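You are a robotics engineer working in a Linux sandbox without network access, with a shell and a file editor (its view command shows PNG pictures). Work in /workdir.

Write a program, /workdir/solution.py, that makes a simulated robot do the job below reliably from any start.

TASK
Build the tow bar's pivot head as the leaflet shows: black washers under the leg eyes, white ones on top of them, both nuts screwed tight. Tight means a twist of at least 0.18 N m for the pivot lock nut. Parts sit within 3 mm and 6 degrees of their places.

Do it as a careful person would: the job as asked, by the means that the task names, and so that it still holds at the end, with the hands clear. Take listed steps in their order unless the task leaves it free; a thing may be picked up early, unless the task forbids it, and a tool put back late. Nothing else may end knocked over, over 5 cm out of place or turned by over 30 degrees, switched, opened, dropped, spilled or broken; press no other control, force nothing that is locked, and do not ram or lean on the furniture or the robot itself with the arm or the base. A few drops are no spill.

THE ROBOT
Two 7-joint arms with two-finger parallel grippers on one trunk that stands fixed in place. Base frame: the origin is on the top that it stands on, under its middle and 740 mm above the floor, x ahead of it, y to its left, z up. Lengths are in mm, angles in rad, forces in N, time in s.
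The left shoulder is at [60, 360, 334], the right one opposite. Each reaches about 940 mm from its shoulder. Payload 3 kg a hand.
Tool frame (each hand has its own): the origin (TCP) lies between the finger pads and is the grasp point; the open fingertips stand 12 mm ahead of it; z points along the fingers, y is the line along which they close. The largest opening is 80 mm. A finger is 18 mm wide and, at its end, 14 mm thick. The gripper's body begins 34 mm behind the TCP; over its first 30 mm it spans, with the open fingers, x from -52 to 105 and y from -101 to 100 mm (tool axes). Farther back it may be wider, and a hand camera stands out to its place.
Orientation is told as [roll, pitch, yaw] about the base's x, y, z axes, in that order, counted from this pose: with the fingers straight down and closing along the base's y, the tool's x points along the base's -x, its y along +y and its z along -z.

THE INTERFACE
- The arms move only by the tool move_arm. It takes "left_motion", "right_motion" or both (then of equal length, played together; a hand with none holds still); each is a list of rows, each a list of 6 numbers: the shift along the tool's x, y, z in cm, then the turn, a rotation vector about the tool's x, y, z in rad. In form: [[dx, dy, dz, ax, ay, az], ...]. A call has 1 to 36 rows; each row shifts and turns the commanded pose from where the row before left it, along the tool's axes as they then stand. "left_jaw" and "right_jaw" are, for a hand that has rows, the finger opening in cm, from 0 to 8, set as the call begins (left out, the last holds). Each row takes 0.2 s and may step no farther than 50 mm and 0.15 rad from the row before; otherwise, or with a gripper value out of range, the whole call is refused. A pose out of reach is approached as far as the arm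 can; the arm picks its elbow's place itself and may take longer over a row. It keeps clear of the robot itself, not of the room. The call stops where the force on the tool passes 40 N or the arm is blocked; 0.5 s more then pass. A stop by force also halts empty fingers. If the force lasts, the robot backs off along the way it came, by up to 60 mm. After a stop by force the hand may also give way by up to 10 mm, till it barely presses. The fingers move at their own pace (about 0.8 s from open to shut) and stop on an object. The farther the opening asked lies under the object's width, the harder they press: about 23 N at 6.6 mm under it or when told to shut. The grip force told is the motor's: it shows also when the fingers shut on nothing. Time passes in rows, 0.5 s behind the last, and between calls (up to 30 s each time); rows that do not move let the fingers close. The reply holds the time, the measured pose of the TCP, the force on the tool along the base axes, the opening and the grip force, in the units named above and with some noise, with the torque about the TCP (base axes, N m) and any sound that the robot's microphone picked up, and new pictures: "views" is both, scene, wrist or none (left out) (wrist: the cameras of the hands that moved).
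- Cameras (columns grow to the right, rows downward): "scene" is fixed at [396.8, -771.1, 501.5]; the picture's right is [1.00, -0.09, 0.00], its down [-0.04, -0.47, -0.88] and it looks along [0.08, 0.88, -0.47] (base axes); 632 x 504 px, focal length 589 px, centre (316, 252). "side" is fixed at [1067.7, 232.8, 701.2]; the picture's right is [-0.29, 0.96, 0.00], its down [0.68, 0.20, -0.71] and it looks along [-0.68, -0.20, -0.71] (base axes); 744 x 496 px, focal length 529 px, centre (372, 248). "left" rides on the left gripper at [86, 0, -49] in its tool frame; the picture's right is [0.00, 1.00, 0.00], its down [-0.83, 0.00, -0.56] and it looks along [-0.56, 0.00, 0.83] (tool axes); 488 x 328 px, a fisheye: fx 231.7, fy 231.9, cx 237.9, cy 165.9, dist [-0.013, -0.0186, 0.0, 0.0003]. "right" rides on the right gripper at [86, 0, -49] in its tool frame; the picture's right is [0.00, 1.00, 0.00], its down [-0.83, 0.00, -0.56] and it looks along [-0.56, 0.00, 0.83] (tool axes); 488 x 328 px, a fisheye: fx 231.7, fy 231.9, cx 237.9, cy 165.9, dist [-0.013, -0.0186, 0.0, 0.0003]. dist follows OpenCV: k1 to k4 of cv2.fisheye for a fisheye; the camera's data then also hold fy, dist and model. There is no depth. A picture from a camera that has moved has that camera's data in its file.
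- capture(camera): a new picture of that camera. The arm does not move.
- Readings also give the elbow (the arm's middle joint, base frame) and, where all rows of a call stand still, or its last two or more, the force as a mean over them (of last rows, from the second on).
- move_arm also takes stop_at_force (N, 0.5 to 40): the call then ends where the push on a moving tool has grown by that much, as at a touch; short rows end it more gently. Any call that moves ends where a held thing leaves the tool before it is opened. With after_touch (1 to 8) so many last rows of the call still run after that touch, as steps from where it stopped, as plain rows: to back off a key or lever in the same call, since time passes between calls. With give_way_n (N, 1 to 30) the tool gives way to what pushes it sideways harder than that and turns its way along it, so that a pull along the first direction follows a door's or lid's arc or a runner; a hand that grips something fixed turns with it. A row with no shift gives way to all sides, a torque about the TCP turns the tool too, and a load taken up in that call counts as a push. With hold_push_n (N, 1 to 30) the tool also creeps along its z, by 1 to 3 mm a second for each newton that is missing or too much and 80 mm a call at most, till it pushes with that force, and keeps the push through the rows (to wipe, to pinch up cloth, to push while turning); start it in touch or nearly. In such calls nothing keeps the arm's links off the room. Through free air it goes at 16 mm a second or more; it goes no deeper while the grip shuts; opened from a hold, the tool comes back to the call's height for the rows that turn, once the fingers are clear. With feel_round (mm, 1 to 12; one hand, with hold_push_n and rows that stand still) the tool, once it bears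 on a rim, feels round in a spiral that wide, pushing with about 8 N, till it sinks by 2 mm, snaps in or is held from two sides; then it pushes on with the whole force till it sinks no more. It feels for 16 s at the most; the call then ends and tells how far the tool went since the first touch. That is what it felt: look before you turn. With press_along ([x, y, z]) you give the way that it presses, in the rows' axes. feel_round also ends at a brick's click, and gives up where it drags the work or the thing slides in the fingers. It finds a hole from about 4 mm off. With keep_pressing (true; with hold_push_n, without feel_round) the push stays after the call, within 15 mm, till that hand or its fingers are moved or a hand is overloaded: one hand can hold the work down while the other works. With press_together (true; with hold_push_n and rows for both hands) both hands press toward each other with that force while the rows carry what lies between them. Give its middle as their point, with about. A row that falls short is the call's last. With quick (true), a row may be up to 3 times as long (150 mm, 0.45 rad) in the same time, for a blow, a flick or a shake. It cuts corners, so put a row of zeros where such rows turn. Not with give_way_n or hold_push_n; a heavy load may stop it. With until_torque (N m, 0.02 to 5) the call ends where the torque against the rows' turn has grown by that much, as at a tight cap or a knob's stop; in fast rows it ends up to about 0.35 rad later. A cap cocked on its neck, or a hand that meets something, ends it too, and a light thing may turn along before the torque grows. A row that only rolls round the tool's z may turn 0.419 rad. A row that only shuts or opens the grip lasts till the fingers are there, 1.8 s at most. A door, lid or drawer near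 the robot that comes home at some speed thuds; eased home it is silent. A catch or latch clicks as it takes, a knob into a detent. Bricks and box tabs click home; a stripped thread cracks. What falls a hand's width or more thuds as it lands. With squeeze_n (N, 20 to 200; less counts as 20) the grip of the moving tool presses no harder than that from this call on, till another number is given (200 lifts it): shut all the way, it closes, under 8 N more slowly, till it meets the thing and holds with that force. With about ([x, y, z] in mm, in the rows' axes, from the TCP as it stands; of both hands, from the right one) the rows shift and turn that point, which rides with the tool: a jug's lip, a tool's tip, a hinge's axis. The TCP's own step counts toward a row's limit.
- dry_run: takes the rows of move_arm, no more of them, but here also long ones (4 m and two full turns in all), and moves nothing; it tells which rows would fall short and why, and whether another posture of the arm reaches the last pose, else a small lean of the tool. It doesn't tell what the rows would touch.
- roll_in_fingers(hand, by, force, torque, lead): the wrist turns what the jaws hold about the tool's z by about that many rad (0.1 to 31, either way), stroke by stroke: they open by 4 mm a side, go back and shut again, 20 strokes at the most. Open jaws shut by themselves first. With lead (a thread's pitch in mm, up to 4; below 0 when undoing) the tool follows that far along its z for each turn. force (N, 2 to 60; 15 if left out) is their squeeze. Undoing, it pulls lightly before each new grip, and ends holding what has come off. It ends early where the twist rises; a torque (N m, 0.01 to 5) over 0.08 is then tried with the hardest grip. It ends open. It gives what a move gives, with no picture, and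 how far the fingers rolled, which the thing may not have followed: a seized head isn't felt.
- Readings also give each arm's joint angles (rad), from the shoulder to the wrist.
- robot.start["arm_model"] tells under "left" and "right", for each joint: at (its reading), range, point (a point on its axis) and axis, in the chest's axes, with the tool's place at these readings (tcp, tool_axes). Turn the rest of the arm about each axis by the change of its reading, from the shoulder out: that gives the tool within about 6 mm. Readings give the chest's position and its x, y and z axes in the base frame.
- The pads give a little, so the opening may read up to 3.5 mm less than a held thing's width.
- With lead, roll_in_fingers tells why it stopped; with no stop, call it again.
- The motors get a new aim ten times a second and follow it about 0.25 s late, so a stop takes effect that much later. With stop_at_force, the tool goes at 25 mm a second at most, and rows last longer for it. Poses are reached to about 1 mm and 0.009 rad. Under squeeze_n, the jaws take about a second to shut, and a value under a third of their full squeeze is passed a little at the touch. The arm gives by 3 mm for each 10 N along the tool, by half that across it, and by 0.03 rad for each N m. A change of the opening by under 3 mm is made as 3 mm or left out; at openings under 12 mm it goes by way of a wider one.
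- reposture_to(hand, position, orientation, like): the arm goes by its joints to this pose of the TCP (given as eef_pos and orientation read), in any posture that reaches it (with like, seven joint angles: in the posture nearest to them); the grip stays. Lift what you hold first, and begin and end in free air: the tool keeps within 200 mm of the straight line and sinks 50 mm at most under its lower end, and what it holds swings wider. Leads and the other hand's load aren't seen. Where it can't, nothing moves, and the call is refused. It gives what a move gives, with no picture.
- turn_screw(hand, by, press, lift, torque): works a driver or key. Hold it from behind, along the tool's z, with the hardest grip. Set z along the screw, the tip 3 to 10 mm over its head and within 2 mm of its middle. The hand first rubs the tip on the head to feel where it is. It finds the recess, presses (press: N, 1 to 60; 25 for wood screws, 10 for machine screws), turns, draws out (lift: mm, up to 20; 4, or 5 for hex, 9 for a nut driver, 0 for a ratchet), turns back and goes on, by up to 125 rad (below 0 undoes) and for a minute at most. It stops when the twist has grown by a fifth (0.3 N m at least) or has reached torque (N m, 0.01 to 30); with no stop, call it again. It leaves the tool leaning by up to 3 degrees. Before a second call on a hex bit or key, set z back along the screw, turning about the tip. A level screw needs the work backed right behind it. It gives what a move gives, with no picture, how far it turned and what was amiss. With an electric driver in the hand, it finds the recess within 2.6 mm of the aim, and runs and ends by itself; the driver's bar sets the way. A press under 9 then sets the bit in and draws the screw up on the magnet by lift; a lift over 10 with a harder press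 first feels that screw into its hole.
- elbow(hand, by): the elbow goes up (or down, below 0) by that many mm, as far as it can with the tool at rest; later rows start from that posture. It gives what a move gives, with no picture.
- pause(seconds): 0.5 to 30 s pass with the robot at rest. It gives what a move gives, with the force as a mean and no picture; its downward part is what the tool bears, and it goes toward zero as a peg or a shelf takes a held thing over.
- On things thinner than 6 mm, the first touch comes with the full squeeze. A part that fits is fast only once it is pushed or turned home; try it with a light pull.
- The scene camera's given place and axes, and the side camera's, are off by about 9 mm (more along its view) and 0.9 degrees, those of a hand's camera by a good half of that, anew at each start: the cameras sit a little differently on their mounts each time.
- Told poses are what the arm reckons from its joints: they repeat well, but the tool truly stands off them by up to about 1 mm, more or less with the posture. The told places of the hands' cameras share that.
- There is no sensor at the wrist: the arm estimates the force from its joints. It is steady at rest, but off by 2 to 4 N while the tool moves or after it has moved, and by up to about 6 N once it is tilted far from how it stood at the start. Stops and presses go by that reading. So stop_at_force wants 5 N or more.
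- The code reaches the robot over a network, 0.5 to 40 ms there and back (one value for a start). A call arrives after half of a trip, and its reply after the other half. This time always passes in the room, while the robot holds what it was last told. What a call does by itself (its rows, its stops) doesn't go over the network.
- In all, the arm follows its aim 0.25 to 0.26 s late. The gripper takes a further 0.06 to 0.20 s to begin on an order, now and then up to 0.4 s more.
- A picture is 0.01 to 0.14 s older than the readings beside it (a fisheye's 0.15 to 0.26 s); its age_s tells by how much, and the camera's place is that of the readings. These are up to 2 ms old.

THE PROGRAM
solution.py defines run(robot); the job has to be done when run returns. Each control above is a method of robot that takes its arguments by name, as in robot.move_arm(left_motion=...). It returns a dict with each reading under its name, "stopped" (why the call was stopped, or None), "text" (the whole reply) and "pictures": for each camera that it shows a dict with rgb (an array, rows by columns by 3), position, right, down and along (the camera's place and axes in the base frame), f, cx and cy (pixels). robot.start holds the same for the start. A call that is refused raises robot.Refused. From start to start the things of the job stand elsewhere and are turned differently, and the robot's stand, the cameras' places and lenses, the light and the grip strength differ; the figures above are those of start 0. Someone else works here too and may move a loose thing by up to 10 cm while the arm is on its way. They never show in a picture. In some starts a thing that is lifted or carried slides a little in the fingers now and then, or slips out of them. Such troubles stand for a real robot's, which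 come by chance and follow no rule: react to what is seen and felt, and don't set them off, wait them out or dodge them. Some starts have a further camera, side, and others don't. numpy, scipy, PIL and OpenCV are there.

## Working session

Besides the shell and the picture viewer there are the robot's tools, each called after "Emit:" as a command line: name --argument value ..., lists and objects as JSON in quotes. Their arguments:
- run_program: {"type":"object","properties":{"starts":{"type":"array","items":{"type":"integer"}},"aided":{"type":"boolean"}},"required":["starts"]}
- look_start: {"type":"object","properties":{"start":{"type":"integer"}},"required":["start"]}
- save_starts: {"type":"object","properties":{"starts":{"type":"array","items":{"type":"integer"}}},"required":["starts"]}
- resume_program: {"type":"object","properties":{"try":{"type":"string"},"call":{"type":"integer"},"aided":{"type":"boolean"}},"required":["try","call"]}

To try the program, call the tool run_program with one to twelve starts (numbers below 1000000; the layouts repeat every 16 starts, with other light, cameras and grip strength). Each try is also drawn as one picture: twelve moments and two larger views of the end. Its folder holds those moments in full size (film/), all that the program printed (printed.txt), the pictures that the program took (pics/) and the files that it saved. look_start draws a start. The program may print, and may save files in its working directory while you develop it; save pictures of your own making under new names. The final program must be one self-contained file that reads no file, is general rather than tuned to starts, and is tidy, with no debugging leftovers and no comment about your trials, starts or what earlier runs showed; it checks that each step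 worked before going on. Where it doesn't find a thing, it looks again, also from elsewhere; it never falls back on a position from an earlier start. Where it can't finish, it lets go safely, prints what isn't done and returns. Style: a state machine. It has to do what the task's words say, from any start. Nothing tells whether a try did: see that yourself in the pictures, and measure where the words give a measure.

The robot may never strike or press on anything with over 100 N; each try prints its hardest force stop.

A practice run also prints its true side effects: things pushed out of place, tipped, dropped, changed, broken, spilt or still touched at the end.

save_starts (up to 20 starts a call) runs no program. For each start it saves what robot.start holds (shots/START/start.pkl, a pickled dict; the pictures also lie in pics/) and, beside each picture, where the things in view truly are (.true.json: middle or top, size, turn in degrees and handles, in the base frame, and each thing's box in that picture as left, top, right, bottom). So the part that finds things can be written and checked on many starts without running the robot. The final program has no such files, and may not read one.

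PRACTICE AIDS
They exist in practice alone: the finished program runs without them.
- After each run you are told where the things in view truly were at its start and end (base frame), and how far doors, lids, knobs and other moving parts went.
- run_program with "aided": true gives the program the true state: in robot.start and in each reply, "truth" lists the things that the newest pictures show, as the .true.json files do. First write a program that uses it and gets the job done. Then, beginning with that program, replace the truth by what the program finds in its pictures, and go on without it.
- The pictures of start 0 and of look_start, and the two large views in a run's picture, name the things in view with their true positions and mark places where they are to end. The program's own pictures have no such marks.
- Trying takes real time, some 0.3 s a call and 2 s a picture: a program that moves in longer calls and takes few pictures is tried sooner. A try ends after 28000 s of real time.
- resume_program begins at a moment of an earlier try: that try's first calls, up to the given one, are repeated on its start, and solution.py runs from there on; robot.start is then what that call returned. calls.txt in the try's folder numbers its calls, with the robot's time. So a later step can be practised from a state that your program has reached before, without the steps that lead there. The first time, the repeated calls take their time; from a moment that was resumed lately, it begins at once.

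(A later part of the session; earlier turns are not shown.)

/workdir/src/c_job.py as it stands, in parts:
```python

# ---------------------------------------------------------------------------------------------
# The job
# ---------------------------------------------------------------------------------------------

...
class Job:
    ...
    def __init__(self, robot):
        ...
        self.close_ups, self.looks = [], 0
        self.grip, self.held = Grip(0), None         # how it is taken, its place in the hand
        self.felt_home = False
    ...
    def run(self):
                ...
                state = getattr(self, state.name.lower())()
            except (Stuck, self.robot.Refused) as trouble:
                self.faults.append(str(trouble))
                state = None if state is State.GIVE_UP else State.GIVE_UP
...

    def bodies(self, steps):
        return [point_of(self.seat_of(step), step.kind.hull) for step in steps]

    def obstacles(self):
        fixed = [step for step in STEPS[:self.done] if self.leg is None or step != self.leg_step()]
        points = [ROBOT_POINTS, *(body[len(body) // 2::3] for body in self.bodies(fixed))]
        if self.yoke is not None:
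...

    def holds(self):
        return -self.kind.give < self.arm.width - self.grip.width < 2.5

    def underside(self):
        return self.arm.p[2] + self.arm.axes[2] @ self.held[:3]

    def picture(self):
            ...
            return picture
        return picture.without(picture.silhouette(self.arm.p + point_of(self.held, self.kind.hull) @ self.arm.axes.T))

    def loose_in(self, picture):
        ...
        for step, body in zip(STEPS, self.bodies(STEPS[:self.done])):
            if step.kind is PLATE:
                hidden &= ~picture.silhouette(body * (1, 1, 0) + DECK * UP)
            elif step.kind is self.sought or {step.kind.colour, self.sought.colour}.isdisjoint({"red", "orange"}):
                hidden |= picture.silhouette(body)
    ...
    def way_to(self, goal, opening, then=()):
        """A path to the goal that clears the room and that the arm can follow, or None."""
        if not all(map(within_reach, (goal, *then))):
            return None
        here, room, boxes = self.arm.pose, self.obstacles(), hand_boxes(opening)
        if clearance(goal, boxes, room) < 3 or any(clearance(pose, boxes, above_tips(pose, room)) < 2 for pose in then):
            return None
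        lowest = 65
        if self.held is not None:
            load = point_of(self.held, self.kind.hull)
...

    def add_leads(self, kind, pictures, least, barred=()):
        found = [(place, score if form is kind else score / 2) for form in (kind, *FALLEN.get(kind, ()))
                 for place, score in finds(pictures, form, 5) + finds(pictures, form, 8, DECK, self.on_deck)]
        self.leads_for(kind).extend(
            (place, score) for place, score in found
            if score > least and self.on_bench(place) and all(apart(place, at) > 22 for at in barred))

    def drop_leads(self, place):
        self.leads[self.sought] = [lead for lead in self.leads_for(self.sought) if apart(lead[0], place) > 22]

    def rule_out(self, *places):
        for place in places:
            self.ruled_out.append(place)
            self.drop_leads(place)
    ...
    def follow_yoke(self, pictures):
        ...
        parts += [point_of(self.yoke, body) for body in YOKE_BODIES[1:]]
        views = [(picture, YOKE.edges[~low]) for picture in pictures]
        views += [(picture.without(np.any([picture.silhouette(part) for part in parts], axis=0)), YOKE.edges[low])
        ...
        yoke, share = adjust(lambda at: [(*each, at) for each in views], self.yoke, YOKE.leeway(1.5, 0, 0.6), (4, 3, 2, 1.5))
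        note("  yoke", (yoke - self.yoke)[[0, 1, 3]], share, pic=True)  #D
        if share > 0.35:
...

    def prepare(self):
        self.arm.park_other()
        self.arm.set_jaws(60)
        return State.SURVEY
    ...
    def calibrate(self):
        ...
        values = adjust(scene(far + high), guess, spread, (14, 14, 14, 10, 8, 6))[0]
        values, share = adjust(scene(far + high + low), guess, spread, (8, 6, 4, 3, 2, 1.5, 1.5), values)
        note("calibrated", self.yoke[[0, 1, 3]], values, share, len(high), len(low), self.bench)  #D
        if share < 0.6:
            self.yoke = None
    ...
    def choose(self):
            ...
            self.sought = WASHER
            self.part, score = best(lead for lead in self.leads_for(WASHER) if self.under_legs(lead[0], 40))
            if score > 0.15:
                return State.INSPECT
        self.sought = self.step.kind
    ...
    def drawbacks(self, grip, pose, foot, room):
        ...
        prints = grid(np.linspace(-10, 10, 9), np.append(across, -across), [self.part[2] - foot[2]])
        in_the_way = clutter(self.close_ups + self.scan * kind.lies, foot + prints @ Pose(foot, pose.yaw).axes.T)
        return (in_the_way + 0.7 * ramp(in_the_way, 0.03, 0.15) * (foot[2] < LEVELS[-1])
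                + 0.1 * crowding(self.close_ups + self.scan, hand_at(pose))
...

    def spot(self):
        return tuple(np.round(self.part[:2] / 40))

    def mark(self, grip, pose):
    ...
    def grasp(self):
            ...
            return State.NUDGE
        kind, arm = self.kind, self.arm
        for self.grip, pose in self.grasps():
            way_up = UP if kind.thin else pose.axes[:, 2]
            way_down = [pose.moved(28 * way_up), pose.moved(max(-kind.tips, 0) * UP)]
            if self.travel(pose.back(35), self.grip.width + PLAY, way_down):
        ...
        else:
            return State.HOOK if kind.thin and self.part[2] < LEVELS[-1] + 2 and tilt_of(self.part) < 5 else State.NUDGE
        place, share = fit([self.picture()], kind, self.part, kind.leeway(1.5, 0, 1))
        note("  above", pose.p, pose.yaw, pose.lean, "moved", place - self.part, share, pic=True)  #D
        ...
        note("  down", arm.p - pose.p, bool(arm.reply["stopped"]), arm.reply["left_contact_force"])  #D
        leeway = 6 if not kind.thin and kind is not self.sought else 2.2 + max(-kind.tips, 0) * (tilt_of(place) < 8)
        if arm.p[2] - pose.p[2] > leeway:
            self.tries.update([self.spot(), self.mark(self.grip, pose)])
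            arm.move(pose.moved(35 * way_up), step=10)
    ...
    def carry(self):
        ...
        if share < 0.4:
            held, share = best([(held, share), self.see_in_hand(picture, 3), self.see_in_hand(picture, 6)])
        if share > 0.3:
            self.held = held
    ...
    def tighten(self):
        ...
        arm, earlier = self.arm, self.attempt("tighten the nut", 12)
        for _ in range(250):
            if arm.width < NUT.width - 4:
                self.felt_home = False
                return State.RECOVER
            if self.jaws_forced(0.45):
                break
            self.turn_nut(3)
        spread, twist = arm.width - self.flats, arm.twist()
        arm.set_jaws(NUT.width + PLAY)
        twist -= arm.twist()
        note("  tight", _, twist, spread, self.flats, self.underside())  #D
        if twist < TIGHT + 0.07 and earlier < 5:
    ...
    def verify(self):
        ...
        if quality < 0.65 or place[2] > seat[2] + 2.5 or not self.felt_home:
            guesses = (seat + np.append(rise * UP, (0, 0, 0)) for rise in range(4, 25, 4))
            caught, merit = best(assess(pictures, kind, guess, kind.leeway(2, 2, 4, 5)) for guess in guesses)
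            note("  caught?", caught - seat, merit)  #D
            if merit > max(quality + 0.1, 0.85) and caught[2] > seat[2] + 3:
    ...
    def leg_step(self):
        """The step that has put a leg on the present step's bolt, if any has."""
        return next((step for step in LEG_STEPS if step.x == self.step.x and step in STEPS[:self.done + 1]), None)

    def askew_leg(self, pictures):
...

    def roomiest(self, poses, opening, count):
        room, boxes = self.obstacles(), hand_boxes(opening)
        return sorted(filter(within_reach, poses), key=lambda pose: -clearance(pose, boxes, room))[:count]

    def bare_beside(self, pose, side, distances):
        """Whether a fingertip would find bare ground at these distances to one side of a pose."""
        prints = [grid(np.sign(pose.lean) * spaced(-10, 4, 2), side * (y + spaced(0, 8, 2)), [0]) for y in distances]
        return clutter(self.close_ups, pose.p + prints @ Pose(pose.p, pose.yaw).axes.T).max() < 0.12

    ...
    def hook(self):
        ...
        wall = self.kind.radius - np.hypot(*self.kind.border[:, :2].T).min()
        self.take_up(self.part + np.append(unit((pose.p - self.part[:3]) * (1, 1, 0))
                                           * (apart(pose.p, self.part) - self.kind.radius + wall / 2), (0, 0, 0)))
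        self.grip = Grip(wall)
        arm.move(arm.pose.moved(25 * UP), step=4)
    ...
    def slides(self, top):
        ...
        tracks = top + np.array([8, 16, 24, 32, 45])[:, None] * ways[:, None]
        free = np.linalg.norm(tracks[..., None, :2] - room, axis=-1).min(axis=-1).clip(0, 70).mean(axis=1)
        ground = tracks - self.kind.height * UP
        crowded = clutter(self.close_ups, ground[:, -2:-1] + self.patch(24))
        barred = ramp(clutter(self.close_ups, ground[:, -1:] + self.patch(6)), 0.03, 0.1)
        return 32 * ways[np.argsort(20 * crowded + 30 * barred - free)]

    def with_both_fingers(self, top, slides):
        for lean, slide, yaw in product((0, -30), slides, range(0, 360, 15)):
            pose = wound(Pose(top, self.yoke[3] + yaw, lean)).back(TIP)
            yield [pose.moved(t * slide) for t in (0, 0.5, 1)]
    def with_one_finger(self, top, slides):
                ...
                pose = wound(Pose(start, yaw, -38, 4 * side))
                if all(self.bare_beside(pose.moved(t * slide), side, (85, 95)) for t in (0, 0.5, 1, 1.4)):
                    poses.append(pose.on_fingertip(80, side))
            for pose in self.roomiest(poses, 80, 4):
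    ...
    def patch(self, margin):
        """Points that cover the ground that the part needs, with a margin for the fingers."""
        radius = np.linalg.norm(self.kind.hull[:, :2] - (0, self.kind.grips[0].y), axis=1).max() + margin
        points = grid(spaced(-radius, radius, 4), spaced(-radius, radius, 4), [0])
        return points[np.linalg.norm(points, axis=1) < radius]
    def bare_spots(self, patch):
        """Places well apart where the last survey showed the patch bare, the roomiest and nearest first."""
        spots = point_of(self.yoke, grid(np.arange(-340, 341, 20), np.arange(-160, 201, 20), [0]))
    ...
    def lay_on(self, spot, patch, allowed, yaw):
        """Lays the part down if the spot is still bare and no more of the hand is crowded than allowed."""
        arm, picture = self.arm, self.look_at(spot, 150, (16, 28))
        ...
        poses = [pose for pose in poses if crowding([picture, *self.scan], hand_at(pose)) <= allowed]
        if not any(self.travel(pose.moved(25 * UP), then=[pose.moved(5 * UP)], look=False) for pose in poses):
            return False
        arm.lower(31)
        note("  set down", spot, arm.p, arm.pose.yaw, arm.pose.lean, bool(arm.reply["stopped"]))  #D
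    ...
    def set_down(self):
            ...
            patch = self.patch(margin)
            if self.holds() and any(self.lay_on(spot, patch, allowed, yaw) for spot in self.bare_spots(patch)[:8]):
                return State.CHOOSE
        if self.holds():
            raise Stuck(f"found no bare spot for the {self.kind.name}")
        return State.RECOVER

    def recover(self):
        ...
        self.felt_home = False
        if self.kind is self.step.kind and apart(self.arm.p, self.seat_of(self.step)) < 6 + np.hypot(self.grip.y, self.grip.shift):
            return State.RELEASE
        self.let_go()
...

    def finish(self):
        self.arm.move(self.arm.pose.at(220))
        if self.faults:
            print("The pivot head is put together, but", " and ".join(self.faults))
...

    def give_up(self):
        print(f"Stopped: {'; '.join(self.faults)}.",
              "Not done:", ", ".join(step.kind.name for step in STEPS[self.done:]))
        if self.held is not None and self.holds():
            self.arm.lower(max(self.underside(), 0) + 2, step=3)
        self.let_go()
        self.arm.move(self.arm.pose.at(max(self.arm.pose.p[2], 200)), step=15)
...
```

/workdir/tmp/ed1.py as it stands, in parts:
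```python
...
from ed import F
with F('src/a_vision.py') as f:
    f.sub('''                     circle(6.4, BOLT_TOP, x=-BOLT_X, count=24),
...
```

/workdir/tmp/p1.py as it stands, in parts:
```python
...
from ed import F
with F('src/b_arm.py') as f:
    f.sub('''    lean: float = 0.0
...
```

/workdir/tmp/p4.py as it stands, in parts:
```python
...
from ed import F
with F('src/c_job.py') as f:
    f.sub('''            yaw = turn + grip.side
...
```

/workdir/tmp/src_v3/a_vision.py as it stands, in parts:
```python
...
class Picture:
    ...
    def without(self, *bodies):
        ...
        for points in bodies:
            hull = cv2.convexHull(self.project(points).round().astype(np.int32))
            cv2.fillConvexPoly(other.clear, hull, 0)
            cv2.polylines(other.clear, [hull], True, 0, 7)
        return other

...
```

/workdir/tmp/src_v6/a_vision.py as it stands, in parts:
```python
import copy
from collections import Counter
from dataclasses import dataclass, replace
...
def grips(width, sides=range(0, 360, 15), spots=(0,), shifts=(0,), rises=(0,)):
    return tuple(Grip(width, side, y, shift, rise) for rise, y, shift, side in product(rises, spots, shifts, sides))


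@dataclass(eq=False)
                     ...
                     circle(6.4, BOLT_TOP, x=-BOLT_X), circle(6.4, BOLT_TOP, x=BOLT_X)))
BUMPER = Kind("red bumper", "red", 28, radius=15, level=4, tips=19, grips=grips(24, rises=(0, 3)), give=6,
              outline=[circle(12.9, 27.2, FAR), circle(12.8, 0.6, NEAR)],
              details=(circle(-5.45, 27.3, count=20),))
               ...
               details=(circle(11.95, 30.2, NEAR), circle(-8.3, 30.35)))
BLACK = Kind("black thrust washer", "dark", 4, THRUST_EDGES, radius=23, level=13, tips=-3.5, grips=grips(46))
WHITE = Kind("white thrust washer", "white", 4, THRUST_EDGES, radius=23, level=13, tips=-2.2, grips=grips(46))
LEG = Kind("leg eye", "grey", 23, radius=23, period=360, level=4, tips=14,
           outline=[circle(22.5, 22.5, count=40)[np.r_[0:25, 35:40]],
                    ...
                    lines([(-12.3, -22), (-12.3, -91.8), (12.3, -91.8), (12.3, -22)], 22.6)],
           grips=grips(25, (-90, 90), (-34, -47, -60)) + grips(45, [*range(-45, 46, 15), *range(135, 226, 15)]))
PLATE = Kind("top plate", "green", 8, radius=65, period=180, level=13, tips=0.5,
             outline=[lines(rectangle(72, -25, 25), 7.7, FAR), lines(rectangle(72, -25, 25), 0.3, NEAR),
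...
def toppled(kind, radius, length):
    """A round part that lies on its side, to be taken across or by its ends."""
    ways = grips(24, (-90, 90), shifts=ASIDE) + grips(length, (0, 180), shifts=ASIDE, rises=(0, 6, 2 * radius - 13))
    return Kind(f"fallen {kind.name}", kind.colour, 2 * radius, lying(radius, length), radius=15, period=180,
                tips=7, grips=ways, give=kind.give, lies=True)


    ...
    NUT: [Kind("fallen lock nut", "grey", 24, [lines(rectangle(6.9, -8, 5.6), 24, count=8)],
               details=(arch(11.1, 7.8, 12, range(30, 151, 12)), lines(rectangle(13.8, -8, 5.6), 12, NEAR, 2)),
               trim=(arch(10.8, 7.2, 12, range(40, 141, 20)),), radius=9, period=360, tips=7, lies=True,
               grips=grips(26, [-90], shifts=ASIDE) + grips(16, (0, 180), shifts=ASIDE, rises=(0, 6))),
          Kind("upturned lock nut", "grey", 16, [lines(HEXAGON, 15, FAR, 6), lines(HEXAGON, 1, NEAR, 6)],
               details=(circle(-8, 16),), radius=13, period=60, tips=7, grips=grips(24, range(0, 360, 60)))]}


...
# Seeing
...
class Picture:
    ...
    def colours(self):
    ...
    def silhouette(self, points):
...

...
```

```bash
cd /workdir && cat > tmp/p5.py <<'E'
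import sys; sys.path.insert(0,'dev')
from ed import F
with F('src/a_vision.py') as f:
    f.sub('''import copy
''','''"""Builds the tow bar's pivot head on its yoke, as the leaflet shows.

The order is: bumper, bushings, black washers, leg eyes, white washers, top plate, bolt washers,
lock nuts. The left arm does the work by its hand camera, with the right one parked. Each part is
found by its colour and outline, measured from two sides, gripped, measured again in the hand,
lowered by touch and then checked in its place. Job is the state machine.

Lengths are in mm and angles in degrees.
"""
import copy
''')
    f.sub('''    return tuple(Grip(width, side, y, shift, rise) for rise, y, shift, side in product(rises, spots, shifts, sides))
''','''    return tuple(Grip(width, side, y, shift, rise)
                 for rise, y, shift, side in product(rises, spots, shifts, sides))
''')
    f.sub('''BUMPER = Kind("red bumper", "red", 28, radius=15, level=4, tips=19, grips=grips(24, rises=(0, 3)), give=6,
''','''BUMPER = Kind("red bumper", "red", 28, radius=15, level=4, tips=19, give=6,
              grips=grips(24, rises=(0, 3)),
''')
    f.sub('''radius=23, level=13, tips=-3.5, grips=grips(46))''','''radius=23, level=13, tips=-3.5,
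             grips=grips(46))''')
    f.sub('''radius=23, level=13, tips=-2.2, grips=grips(46))''','''radius=23, level=13, tips=-2.2,
             grips=grips(46))''')
    f.sub('''(-34, -47, -60)) + grips(45,''','''(-34, -47, -60))
           + grips(45,''')
    f.sub('''    ways = grips(24, (-90, 90), shifts=ASIDE) + grips(length, (0, 180), shifts=ASIDE, rises=(0, 6, 2 * radius - 13))
    return Kind(f"fallen {kind.name}", kind.colour, 2 * radius, lying(radius, length), radius=15, period=180,
                tips=7, grips=ways, give=kind.give, lies=True)
''','''    across = grips(24, (-90, 90), shifts=ASIDE)
    by_ends = grips(length, (0, 180), shifts=ASIDE, rises=(0, 6, 2 * radius - 13))
    return Kind(f"fallen {kind.name}", kind.colour, 2 * radius, lying(radius, length), radius=15,
                period=180, tips=7, grips=across + by_ends, give=kind.give, lies=True)
''')
    f.cut('''               details=(arch(11.1, 7.8''','''

# ------''','''               details=(arch(11.1, 7.8, 12, range(30, 151, 12)),
                        lines(rectangle(13.8, -8, 5.6), 12, NEAR, 2)),
               trim=(arch(10.8, 7.2, 12, range(40, 141, 20)),), radius=9, period=360, tips=7, lies=True,
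               grips=grips(26, [-90], shifts=ASIDE) + grips(16, (0, 180), shifts=ASIDE, rises=(0, 6))),
          Kind("upturned lock nut", "grey", 16,
               [lines(HEXAGON, 15, FAR, 6), lines(HEXAGON, 1, NEAR, 6)], details=(circle(-8, 16),),
               radius=13, period=60, tips=7, grips=grips(24, range(0, 360, 60)))]}
''')
    f.sub('''cv2.GaussianBlur(image, (0, 0), 1.0))) for image in (green, yellow / 2)]''','''cv2.GaussianBlur(image, (0, 0), 1.0)))
                 for image in (green, yellow / 2)]''')
    f.sub('''        mask, hull = np.zeros_like(self.clear), cv2.convexHull(self.project(points).round().astype(np.int32))
        return cv2.polylines(cv2.fillConvexPoly(mask, hull, 1), [hull], True, 1, 7) > 0
''','''        hull = cv2.convexHull(self.project(points).round().astype(np.int32))
        mask = cv2.fillConvexPoly(np.zeros_like(self.clear), hull, 1)
        return cv2.polylines(mask, [hull], True, 1, 7) > 0
''')
    f.sub('''    guesses = (np.array([*(place[:3] + sight * (level - place[2]) / sight[2]), place[3], 0, 0]) for level in levels)
    return best(assess(pictures, kind, guess, kind.leeway(4, 6, 4), (5, 3, 2, 1.5)) for guess in guesses)
''','''    origins = (place[:3] + sight * (level - place[2]) / sight[2] for level in levels)
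    return best(assess(pictures, kind, [*origin, place[3], 0, 0], kind.leeway(4, 6, 4), (5, 3, 2, 1.5))
                for origin in origins)
''')
with F('src/b_arm.py') as f:
    f.sub('''    return apart(pose.p, SHOULDER) < REACH and abs(pose.yaw - easy_yaw(pose.p)) < 152 + 0.7 * abs(pose.lean)
''','''    wrist_range = 152 + 0.7 * abs(pose.lean)
    return apart(pose.p, SHOULDER) < REACH and abs(pose.yaw - easy_yaw(pose.p)) < wrist_range
''')
    f.sub('''    return np.vstack([circle(radius, z, x=middle[0], y=middle[1])[:, :3] for z in spaced(low, high, 20)])
''','''    return np.vstack([circle(radius, z)[:, :3] for z in spaced(low, high, 20)]) + (*middle, 0)
''')
with F('src/c_job.py') as f:
    f.sub('''        return picture.without(picture.silhouette(self.arm.p + point_of(self.held, self.kind.hull) @ self.arm.axes.T))
''','''        load = self.arm.p + point_of(self.held, self.kind.hull) @ self.arm.axes.T
        return picture.without(picture.silhouette(load))
''')
    f.sub('''            if step.kind is PLATE:
''','''            colours = {step.kind.colour, self.sought.colour}
            if step.kind is PLATE:
''')
    f.sub('''{step.kind.colour, self.sought.colour}.isdisjoint''','''colours.isdisjoint''')
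    f.sub('''        if not all(map(within_reach, (goal, *then))):
            return None
        here, room, boxes = self.arm.pose, self.obstacles(), hand_boxes(opening)
        if clearance(goal, boxes, room) < 3 or any(clearance(pose, boxes, above_tips(pose, room)) < 2 for pose in then):
            return None
''','''        if not all(map(within_reach, (goal, *then))):
            return None
        here, room, boxes = self.arm.pose, self.obstacles(), hand_boxes(opening)
        if (clearance(goal, boxes, room) < 3
                or any(clearance(pose, boxes, above_tips(pose, room)) < 2 for pose in then)):
            return None
''')
    f.sub('''        found = [(place, score if form is kind else score / 2) for form in (kind, *FALLEN.get(kind, ()))
                 for place, score in finds(pictures, form, 5) + finds(pictures, form, 8, DECK, self.on_deck)]
        self.leads_for(kind).extend(
            (place, score) for place, score in found
            if score > least and self.on_bench(place) and all(apart(place, at) > 22 for at in barred))
''','''        for form in (kind, *FALLEN.get(kind, ())):
            for place, score in finds(pictures, form, 5) + finds(pictures, form, 8, DECK, self.on_deck):
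                score *= 1 if form is kind else 0.5
                if score > least and self.on_bench(place) and all(apart(place, at) > 22 for at in barred):
                    self.leads_for(kind).append((place, score))
''')
    f.sub('''        self.leads[self.sought] = [lead for lead in self.leads_for(self.sought) if apart(lead[0], place) > 22]
''','''        leads = self.leads_for(self.sought)
        leads[:] = [lead for lead in leads if apart(lead[0], place) > 22]
''')
    f.cut('''        views = [(picture, YOKE.edges[~low])''','''        note("  yoke"''','''        views = []
        for picture in pictures:
            hidden = np.any([picture.silhouette(part) for part in parts], axis=0)
            views += [(picture, YOKE.edges[~low]), (picture.without(hidden), YOKE.edges[low])]
        yoke, share = adjust(lambda at: [(*each, at) for each in views], self.yoke,
                             YOKE.leeway(1.5, 0, 0.6), (4, 3, 2, 1.5))
''')
    f.sub('''        values, share = adjust(scene(far + high + low), guess, spread, (8, 6, 4, 3, 2, 1.5, 1.5), values)
''','''        values, share = adjust(scene(far + high + low), guess, spread,
                               (8, 6, 4, 3, 2, 1.5, 1.5), values)
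''')
    f.sub('''            self.part, score = best(lead for lead in self.leads_for(WASHER) if self.under_legs(lead[0], 40))
''','''            self.part, score = best(lead for lead in self.leads_for(WASHER)
                                    if self.under_legs(lead[0], 40))
''')
    f.sub('''        in_the_way = clutter(self.close_ups + self.scan * kind.lies, foot + prints @ Pose(foot, pose.yaw).axes.T)
''','''        pictures = self.close_ups + self.scan if kind.lies else self.close_ups
        in_the_way = clutter(pictures, foot + prints @ Pose(foot, pose.yaw).axes.T)
''')
    f.sub('''            return State.HOOK if kind.thin and self.part[2] < LEVELS[-1] + 2 and tilt_of(self.part) < 5 else State.NUDGE
''','''            lies_flat = self.part[2] < LEVELS[-1] + 2 and tilt_of(self.part) < 5
            return State.HOOK if kind.thin and lies_flat else State.NUDGE
''')
    f.sub('''        leeway = 6 if not kind.thin and kind is not self.sought else 2.2 + max(-kind.tips, 0) * (tilt_of(place) < 8)
        if arm.p[2] - pose.p[2] > leeway:
''','''        leeway = 2.2 + overshoot * (tilt_of(place) < 8) if kind.thin or kind is self.sought else 6
        if arm.p[2] - pose.p[2] > leeway:
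''')
    f.sub('''        kind, arm = self.kind, self.arm
        for self.grip, pose in self.grasps():''','''        kind, arm, overshoot = self.kind, self.arm, max(-self.kind.tips, 0)
        for self.grip, pose in self.grasps():''')
    f.sub('''pose.moved(max(-kind.tips, 0) * UP)]''','''pose.moved(overshoot * UP)]''')
    f.sub('''            held, share = best([(held, share), self.see_in_hand(picture, 3), self.see_in_hand(picture, 6)])
''','''            held, share = best(self.see_in_hand(picture, leeway) for leeway in (1, 3, 6))
''')
    f.sub('''            guesses = (seat + np.append(rise * UP, (0, 0, 0)) for rise in range(4, 25, 4))
            caught, merit = best(assess(pictures, kind, guess, kind.leeway(2, 2, 4, 5)) for guess in guesses)
''','''            caught, merit = best(assess(pictures, kind, seat + (0, 0, rise, 0, 0, 0), kind.leeway(2, 2, 4, 5))
                                 for rise in range(4, 25, 4))
''')
    f.sub('''        return next((step for step in LEG_STEPS if step.x == self.step.x and step in STEPS[:self.done + 1]), None)
''','''        begun = STEPS[:self.done + 1]
        return next((step for step in begun if step.kind is LEG and step.x == self.step.x), None)
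''')
    f.sub('''        return sorted(filter(within_reach, poses), key=lambda pose: -clearance(pose, boxes, room))[:count]
''','''        poses = sorted(filter(within_reach, poses), key=lambda pose: -clearance(pose, boxes, room))
        return poses[:count]
''')
    f.sub('''side * (y + spaced(0, 8, 2)), [0]) for y in distances]''','''side * (y + spaced(0, 8, 2)), [0])
                  for y in distances]''')
    f.sub('''        self.take_up(self.part + np.append(unit((pose.p - self.part[:3]) * (1, 1, 0))
                                           * (apart(pose.p, self.part) - self.kind.radius + wall / 2), (0, 0, 0)))
''','''        drawn = apart(pose.p, self.part) - self.kind.radius + wall / 2
        self.take_up(self.part + np.append(drawn * heading(bearing(pose.p - self.part[:3])), (0, 0, 0)))
''')
    f.sub('''        free = np.linalg.norm(tracks[..., None, :2] - room, axis=-1).min(axis=-1).clip(0, 70).mean(axis=1)
''','''        gaps = np.linalg.norm(tracks[..., None, :2] - room, axis=-1).min(axis=-1)
''')
    f.sub('''30 * barred - free)]''','''30 * barred - gaps.clip(0, 70).mean(axis=1))]''')
    f.sub('''                if all(self.bare_beside(pose.moved(t * slide), side, (85, 95)) for t in (0, 0.5, 1, 1.4)):
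''','''                track = (pose.moved(t * slide) for t in (0, 0.5, 1, 1.4))
                if all(self.bare_beside(each, side, (85, 95)) for each in track):
''')
    f.sub('''        radius = np.linalg.norm(self.kind.hull[:, :2] - (0, self.kind.grips[0].y), axis=1).max() + margin
''','''        radius = margin + max(apart(point, (0, self.kind.grips[0].y)) for point in self.kind.hull)
''')
    f.sub('''"""Places well apart where the last survey showed the patch bare, the roomiest and nearest first."""''','''"""Places well apart where the last survey showed the patch bare, the roomiest first."""''')
    f.sub('''"""Lays the part down if the spot is still bare and no more of the hand is crowded than allowed."""''','''"""Lays the part down if the spot is still bare and the hand no more crowded than allowed."""''')
    f.sub('''        if not any(self.travel(pose.moved(25 * UP), then=[pose.moved(5 * UP)], look=False) for pose in poses):
''','''        if not any(self.travel(pose.moved(25 * UP), then=[pose.moved(5 * UP)], look=False)
                   for pose in poses):
''')
    f.sub('''            if self.holds() and any(self.lay_on(spot, patch, allowed, yaw) for spot in self.bare_spots(patch)[:8]):
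                return State.CHOOSE
        if self.holds():
            raise Stuck(f"found no bare spot for the {self.kind.name}")
        return State.RECOVER
''','''            for spot in self.bare_spots(patch)[:8]:
                if not self.holds():
                    return State.RECOVER
                if self.lay_on(spot, patch, allowed, yaw):
                    return State.CHOOSE
        raise Stuck(f"found no bare spot for the {self.kind.name}")
''')
    f.sub('''        if self.kind is self.step.kind and apart(self.arm.p, self.seat_of(self.step)) < 6 + np.hypot(self.grip.y, self.grip.shift):
''','''        off_seat = apart(self.arm.p, self.seat_of(self.step)) - np.hypot(self.grip.y, self.grip.shift)
        if self.kind is self.step.kind and off_seat < 6:
''')
    f.sub('''        self.grip, self.held = Grip(0), None         # how''','''        self.grip, self.held = Grip(0), None        # how''')
    f.sub('''        for _ in range(250):
            if arm.width < NUT.width - 4:
                self.felt_home = False
                return State.RECOVER
            if self.jaws_forced(0.45):
                break
            self.turn_nut(3)
''','''        turned = 0
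        while turned < 750 and self.holds() and not self.jaws_forced(0.45):
            self.turn_nut(3)
            turned += 3
        if not self.holds():
            return State.RECOVER
''')
    f.sub('''note("  tight", _, twist''','''note("  tight", turned // 3, twist''')
E
python3 tmp/p5.py; python3 dev/build.py final; awk 'length>104 {print FNR": "$0}' solution.py; sed -n '/def tighten/,/def release/p' src/c_job.py; grep -h "  tight" runs/04[02]*/log.txt | head -40
```

```text
1760 lines
1143:                 if score > least and self.on_bench(place) and all(apart(place, at) > 22 for at in barred):
1505:             caught, merit = best(assess(pictures, kind, seat + (0, 0, rise, 0, 0, 0), kind.leeway(2, 2, 4, 5))
    def tighten(self):
        """Turns on in small steps till the nut forces the jaws apart, and measures the twist."""
        arm, earlier = self.arm, self.attempt("tighten the nut", 12)
        turned = 0
        while turned < 750 and self.holds() and not self.jaws_forced(0.45):
            self.turn_nut(3)
            turned += 3
        if not self.holds():
            return State.RECOVER
        spread, twist = arm.width - self.flats, arm.twist()
        arm.set_jaws(NUT.width + PLAY)
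        twist -= arm.twist()
        note("  tight", turned // 3, twist, spread, self.flats, self.underside())  #D
        if twist < TIGHT + 0.07 and earlier < 5:
            arm.roll(-4.5 * spread - 2)
            arm.set_jaws(0)
            return State.TIGHTEN
        if twist < TIGHT:
            self.faults.append(f"a nut took a twist of only {twist:.2f} N m")
        return State.RELEASE

    def release(self):
  tight 43 0.39 1.20 23.00 55.20
  tight 42 0.38 0.80 23.00 55.71
  tight 29 0.43 0.80 23.10 56.47
  tight 65 0.56 1.00 23.10 55.81
  tight 51 0.40 1.00 23.10 56.94
  tight 70 0.41 1.00 23.10 56.34
  tight 40 0.19 1.40 23.30 56.26
  tight 2 0.21 1.40 23.30 55.86
  tight 2 0.26 1.20 23.30 55.86
  tight 63 0.25 0.90 23.30 57.04
  tight 2 0.23 1.20 23.30 56.84
  tight 2 0.22 1.20 23.30 56.74
  tight 2 0.24 1.20 23.30 56.64
  tight 2 0.25 1.20 23.30 56.84
  tight 45 0.25 0.80 23.00 56.63
  tight 2 0.32 0.80 23.00 56.33
  tight 44 0.27 0.90 23.40 56.48
  tight 48 0.14 1.10 23.50 55.97
  tight 2 0.20 1.00 23.50 56.27
  tight 2 0.28 1.10 23.50 56.17
  tight 55 0.22 1.00 23.30 55.91
  tight 2 0.22 1.10 23.30 57.21
  tight 2 0.14 1.10 23.20 56.91
  tight 2 0.18 1.30 23.20 56.71
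  tight 2 0.24 1.10 23.20 56.41
  tight 2 0.24 1.20 23.20 56.31
  tight 55 0.18 0.50 23.40 56.30
  tight 2 0.25 0.80 23.40 56.10
  tight 2 0.25 0.50 23.40 56.09
  tight 37 0.30 0.50 23.40 56.61
  tight 69 0.30 0.70 23.20 56.10
  tight 39 0.47 0.90 23.00 56.11
  tight 70 0.12 0.50 23.20 54.35
  tight 2 0.39 0.50 23.20 56.25
  tight 68 0.25 0.60 23.20 56.50
  tight 2 0.24 0.60 23.20 56.59
  tight 2 0.34 0.60 23.20 56.60
  tight 51 0.28 0.80 23.20 56.48
  tight 38 0.28 0.80 23.20 56.60
  tight 52 0.33 0.90 23.00 56.08
```

```bash
cd /workdir && cat > tmp/p6.py <<'E'
import sys; sys.path.insert(0,'dev')
from ed import F
with F('src/c_job.py') as f:
    f.sub('''        turned = 0
        while turned < 750 and self.holds() and not self.jaws_forced(0.45):
            self.turn_nut(3)
            turned += 3
        if not self.holds():
            return State.RECOVER
''','''        turned = 0
        while turned < 750 and not self.jaws_forced(0.45):
            if arm.width < NUT.width - NUT.give:
                return State.RECOVER
            self.turn_nut(3)
            turned += 3
''')
    f.sub('''                if score > least and self.on_bench(place) and all(apart(place, at) > 22 for at in barred):
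''','''                is_new = all(apart(place, other) > 22 for other in barred)
                if score > least and is_new and self.on_bench(place):
''')
    f.sub('''            caught, merit = best(assess(pictures, kind, seat + (0, 0, rise, 0, 0, 0), kind.leeway(2, 2, 4, 5))
                                 for rise in range(4, 25, 4))
''','''            guesses = (seat + (0, 0, rise, 0, 0, 0) for rise in range(4, 25, 4))
            caught, merit = best(assess(pictures, kind, guess, kind.leeway(2, 2, 4, 5))
                                 for guess in guesses)
''')
    f.sub('''            except (Stuck, self.robot.Refused) as trouble:
''','''            except Exception as trouble:  # whatever it is, the hand must let go safely
                note(__import__("traceback").format_exc())  #D
''')
    f.sub('''        if self.held is not None and self.holds():
            self.arm.lower(max(self.underside(), 0) + 2, step=3)
''','''        if self.held is not None and self.holds():
            self.arm.lower(max(self.underside(), 0) + 2, step=3)
''')
    f.sub('''    def prepare(self):
''','''    def prepare(self):
        """Turns the idle arm out of the way."""
''')
    f.sub('''    def release(self):
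''','''    def release(self):
        """Opens the hand round the part, which is on its pin or bolt."""
''')
    f.sub('''    def finish(self):
''','''    def finish(self):
        """Lifts the hand clear and tells the outcome."""
''')
    f.sub('''    def give_up(self):
''','''    def give_up(self):
        """Tells what is not done, puts down what the hand holds and lifts it clear."""
''')
    f.sub('''    def obstacles(self):
''','''    def obstacles(self):
        """Points on the robot, the yoke, the mounted parts and the leaflet."""
''')
    f.sub('''    def bodies(self, steps):
''','''    def bodies(self, steps):
        """For each step, points that span its part when that is in its place."""
''')
    f.sub('''    def holds(self):
''','''    def holds(self):
        """Whether the jaws stand as far apart as the part is wide."""
''')
    f.sub('''    def underside(self):
''','''    def underside(self):
        """The height of the held part's underside."""
''')
    f.sub('''    def add_leads(self, kind, pictures, least, barred=()):
''','''    def add_leads(self, kind, pictures, least, barred=()):
        """Notes where the pictures may show such a part, upright or fallen, low or on the yoke."""
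''')
    f.sub('''    def rule_out(self, *places):
''','''    def rule_out(self, *places):
        """Gives up these places and turns to the next likeliest."""
''')
    f.sub('''    def spot(self):
''','''    def spot(self):
        """The part's place, coarsely, to count the attempts made there."""
''')
    f.sub('''    def roomiest(self, poses, opening, count):
''','''    def roomiest(self, poses, opening, count):
        """So many of the poses within reach, those that keep the hand clearest."""
''')
    f.sub('''    def with_both_fingers(self, top, slides):
''','''    def with_both_fingers(self, top, slides):
        """Paths on which the shut fingertips slide the part."""
''')
E
python3 tmp/p6.py; python3 dev/build.py final; awk 'length>104 {print FNR": "$0}' solution.py; grep -n "note(\|watch(\|Spy\|#D" solution.py; python3 dev/build.py; cp -r src tmp/src_v7
```

```text
1775 lines
1874 lines
```

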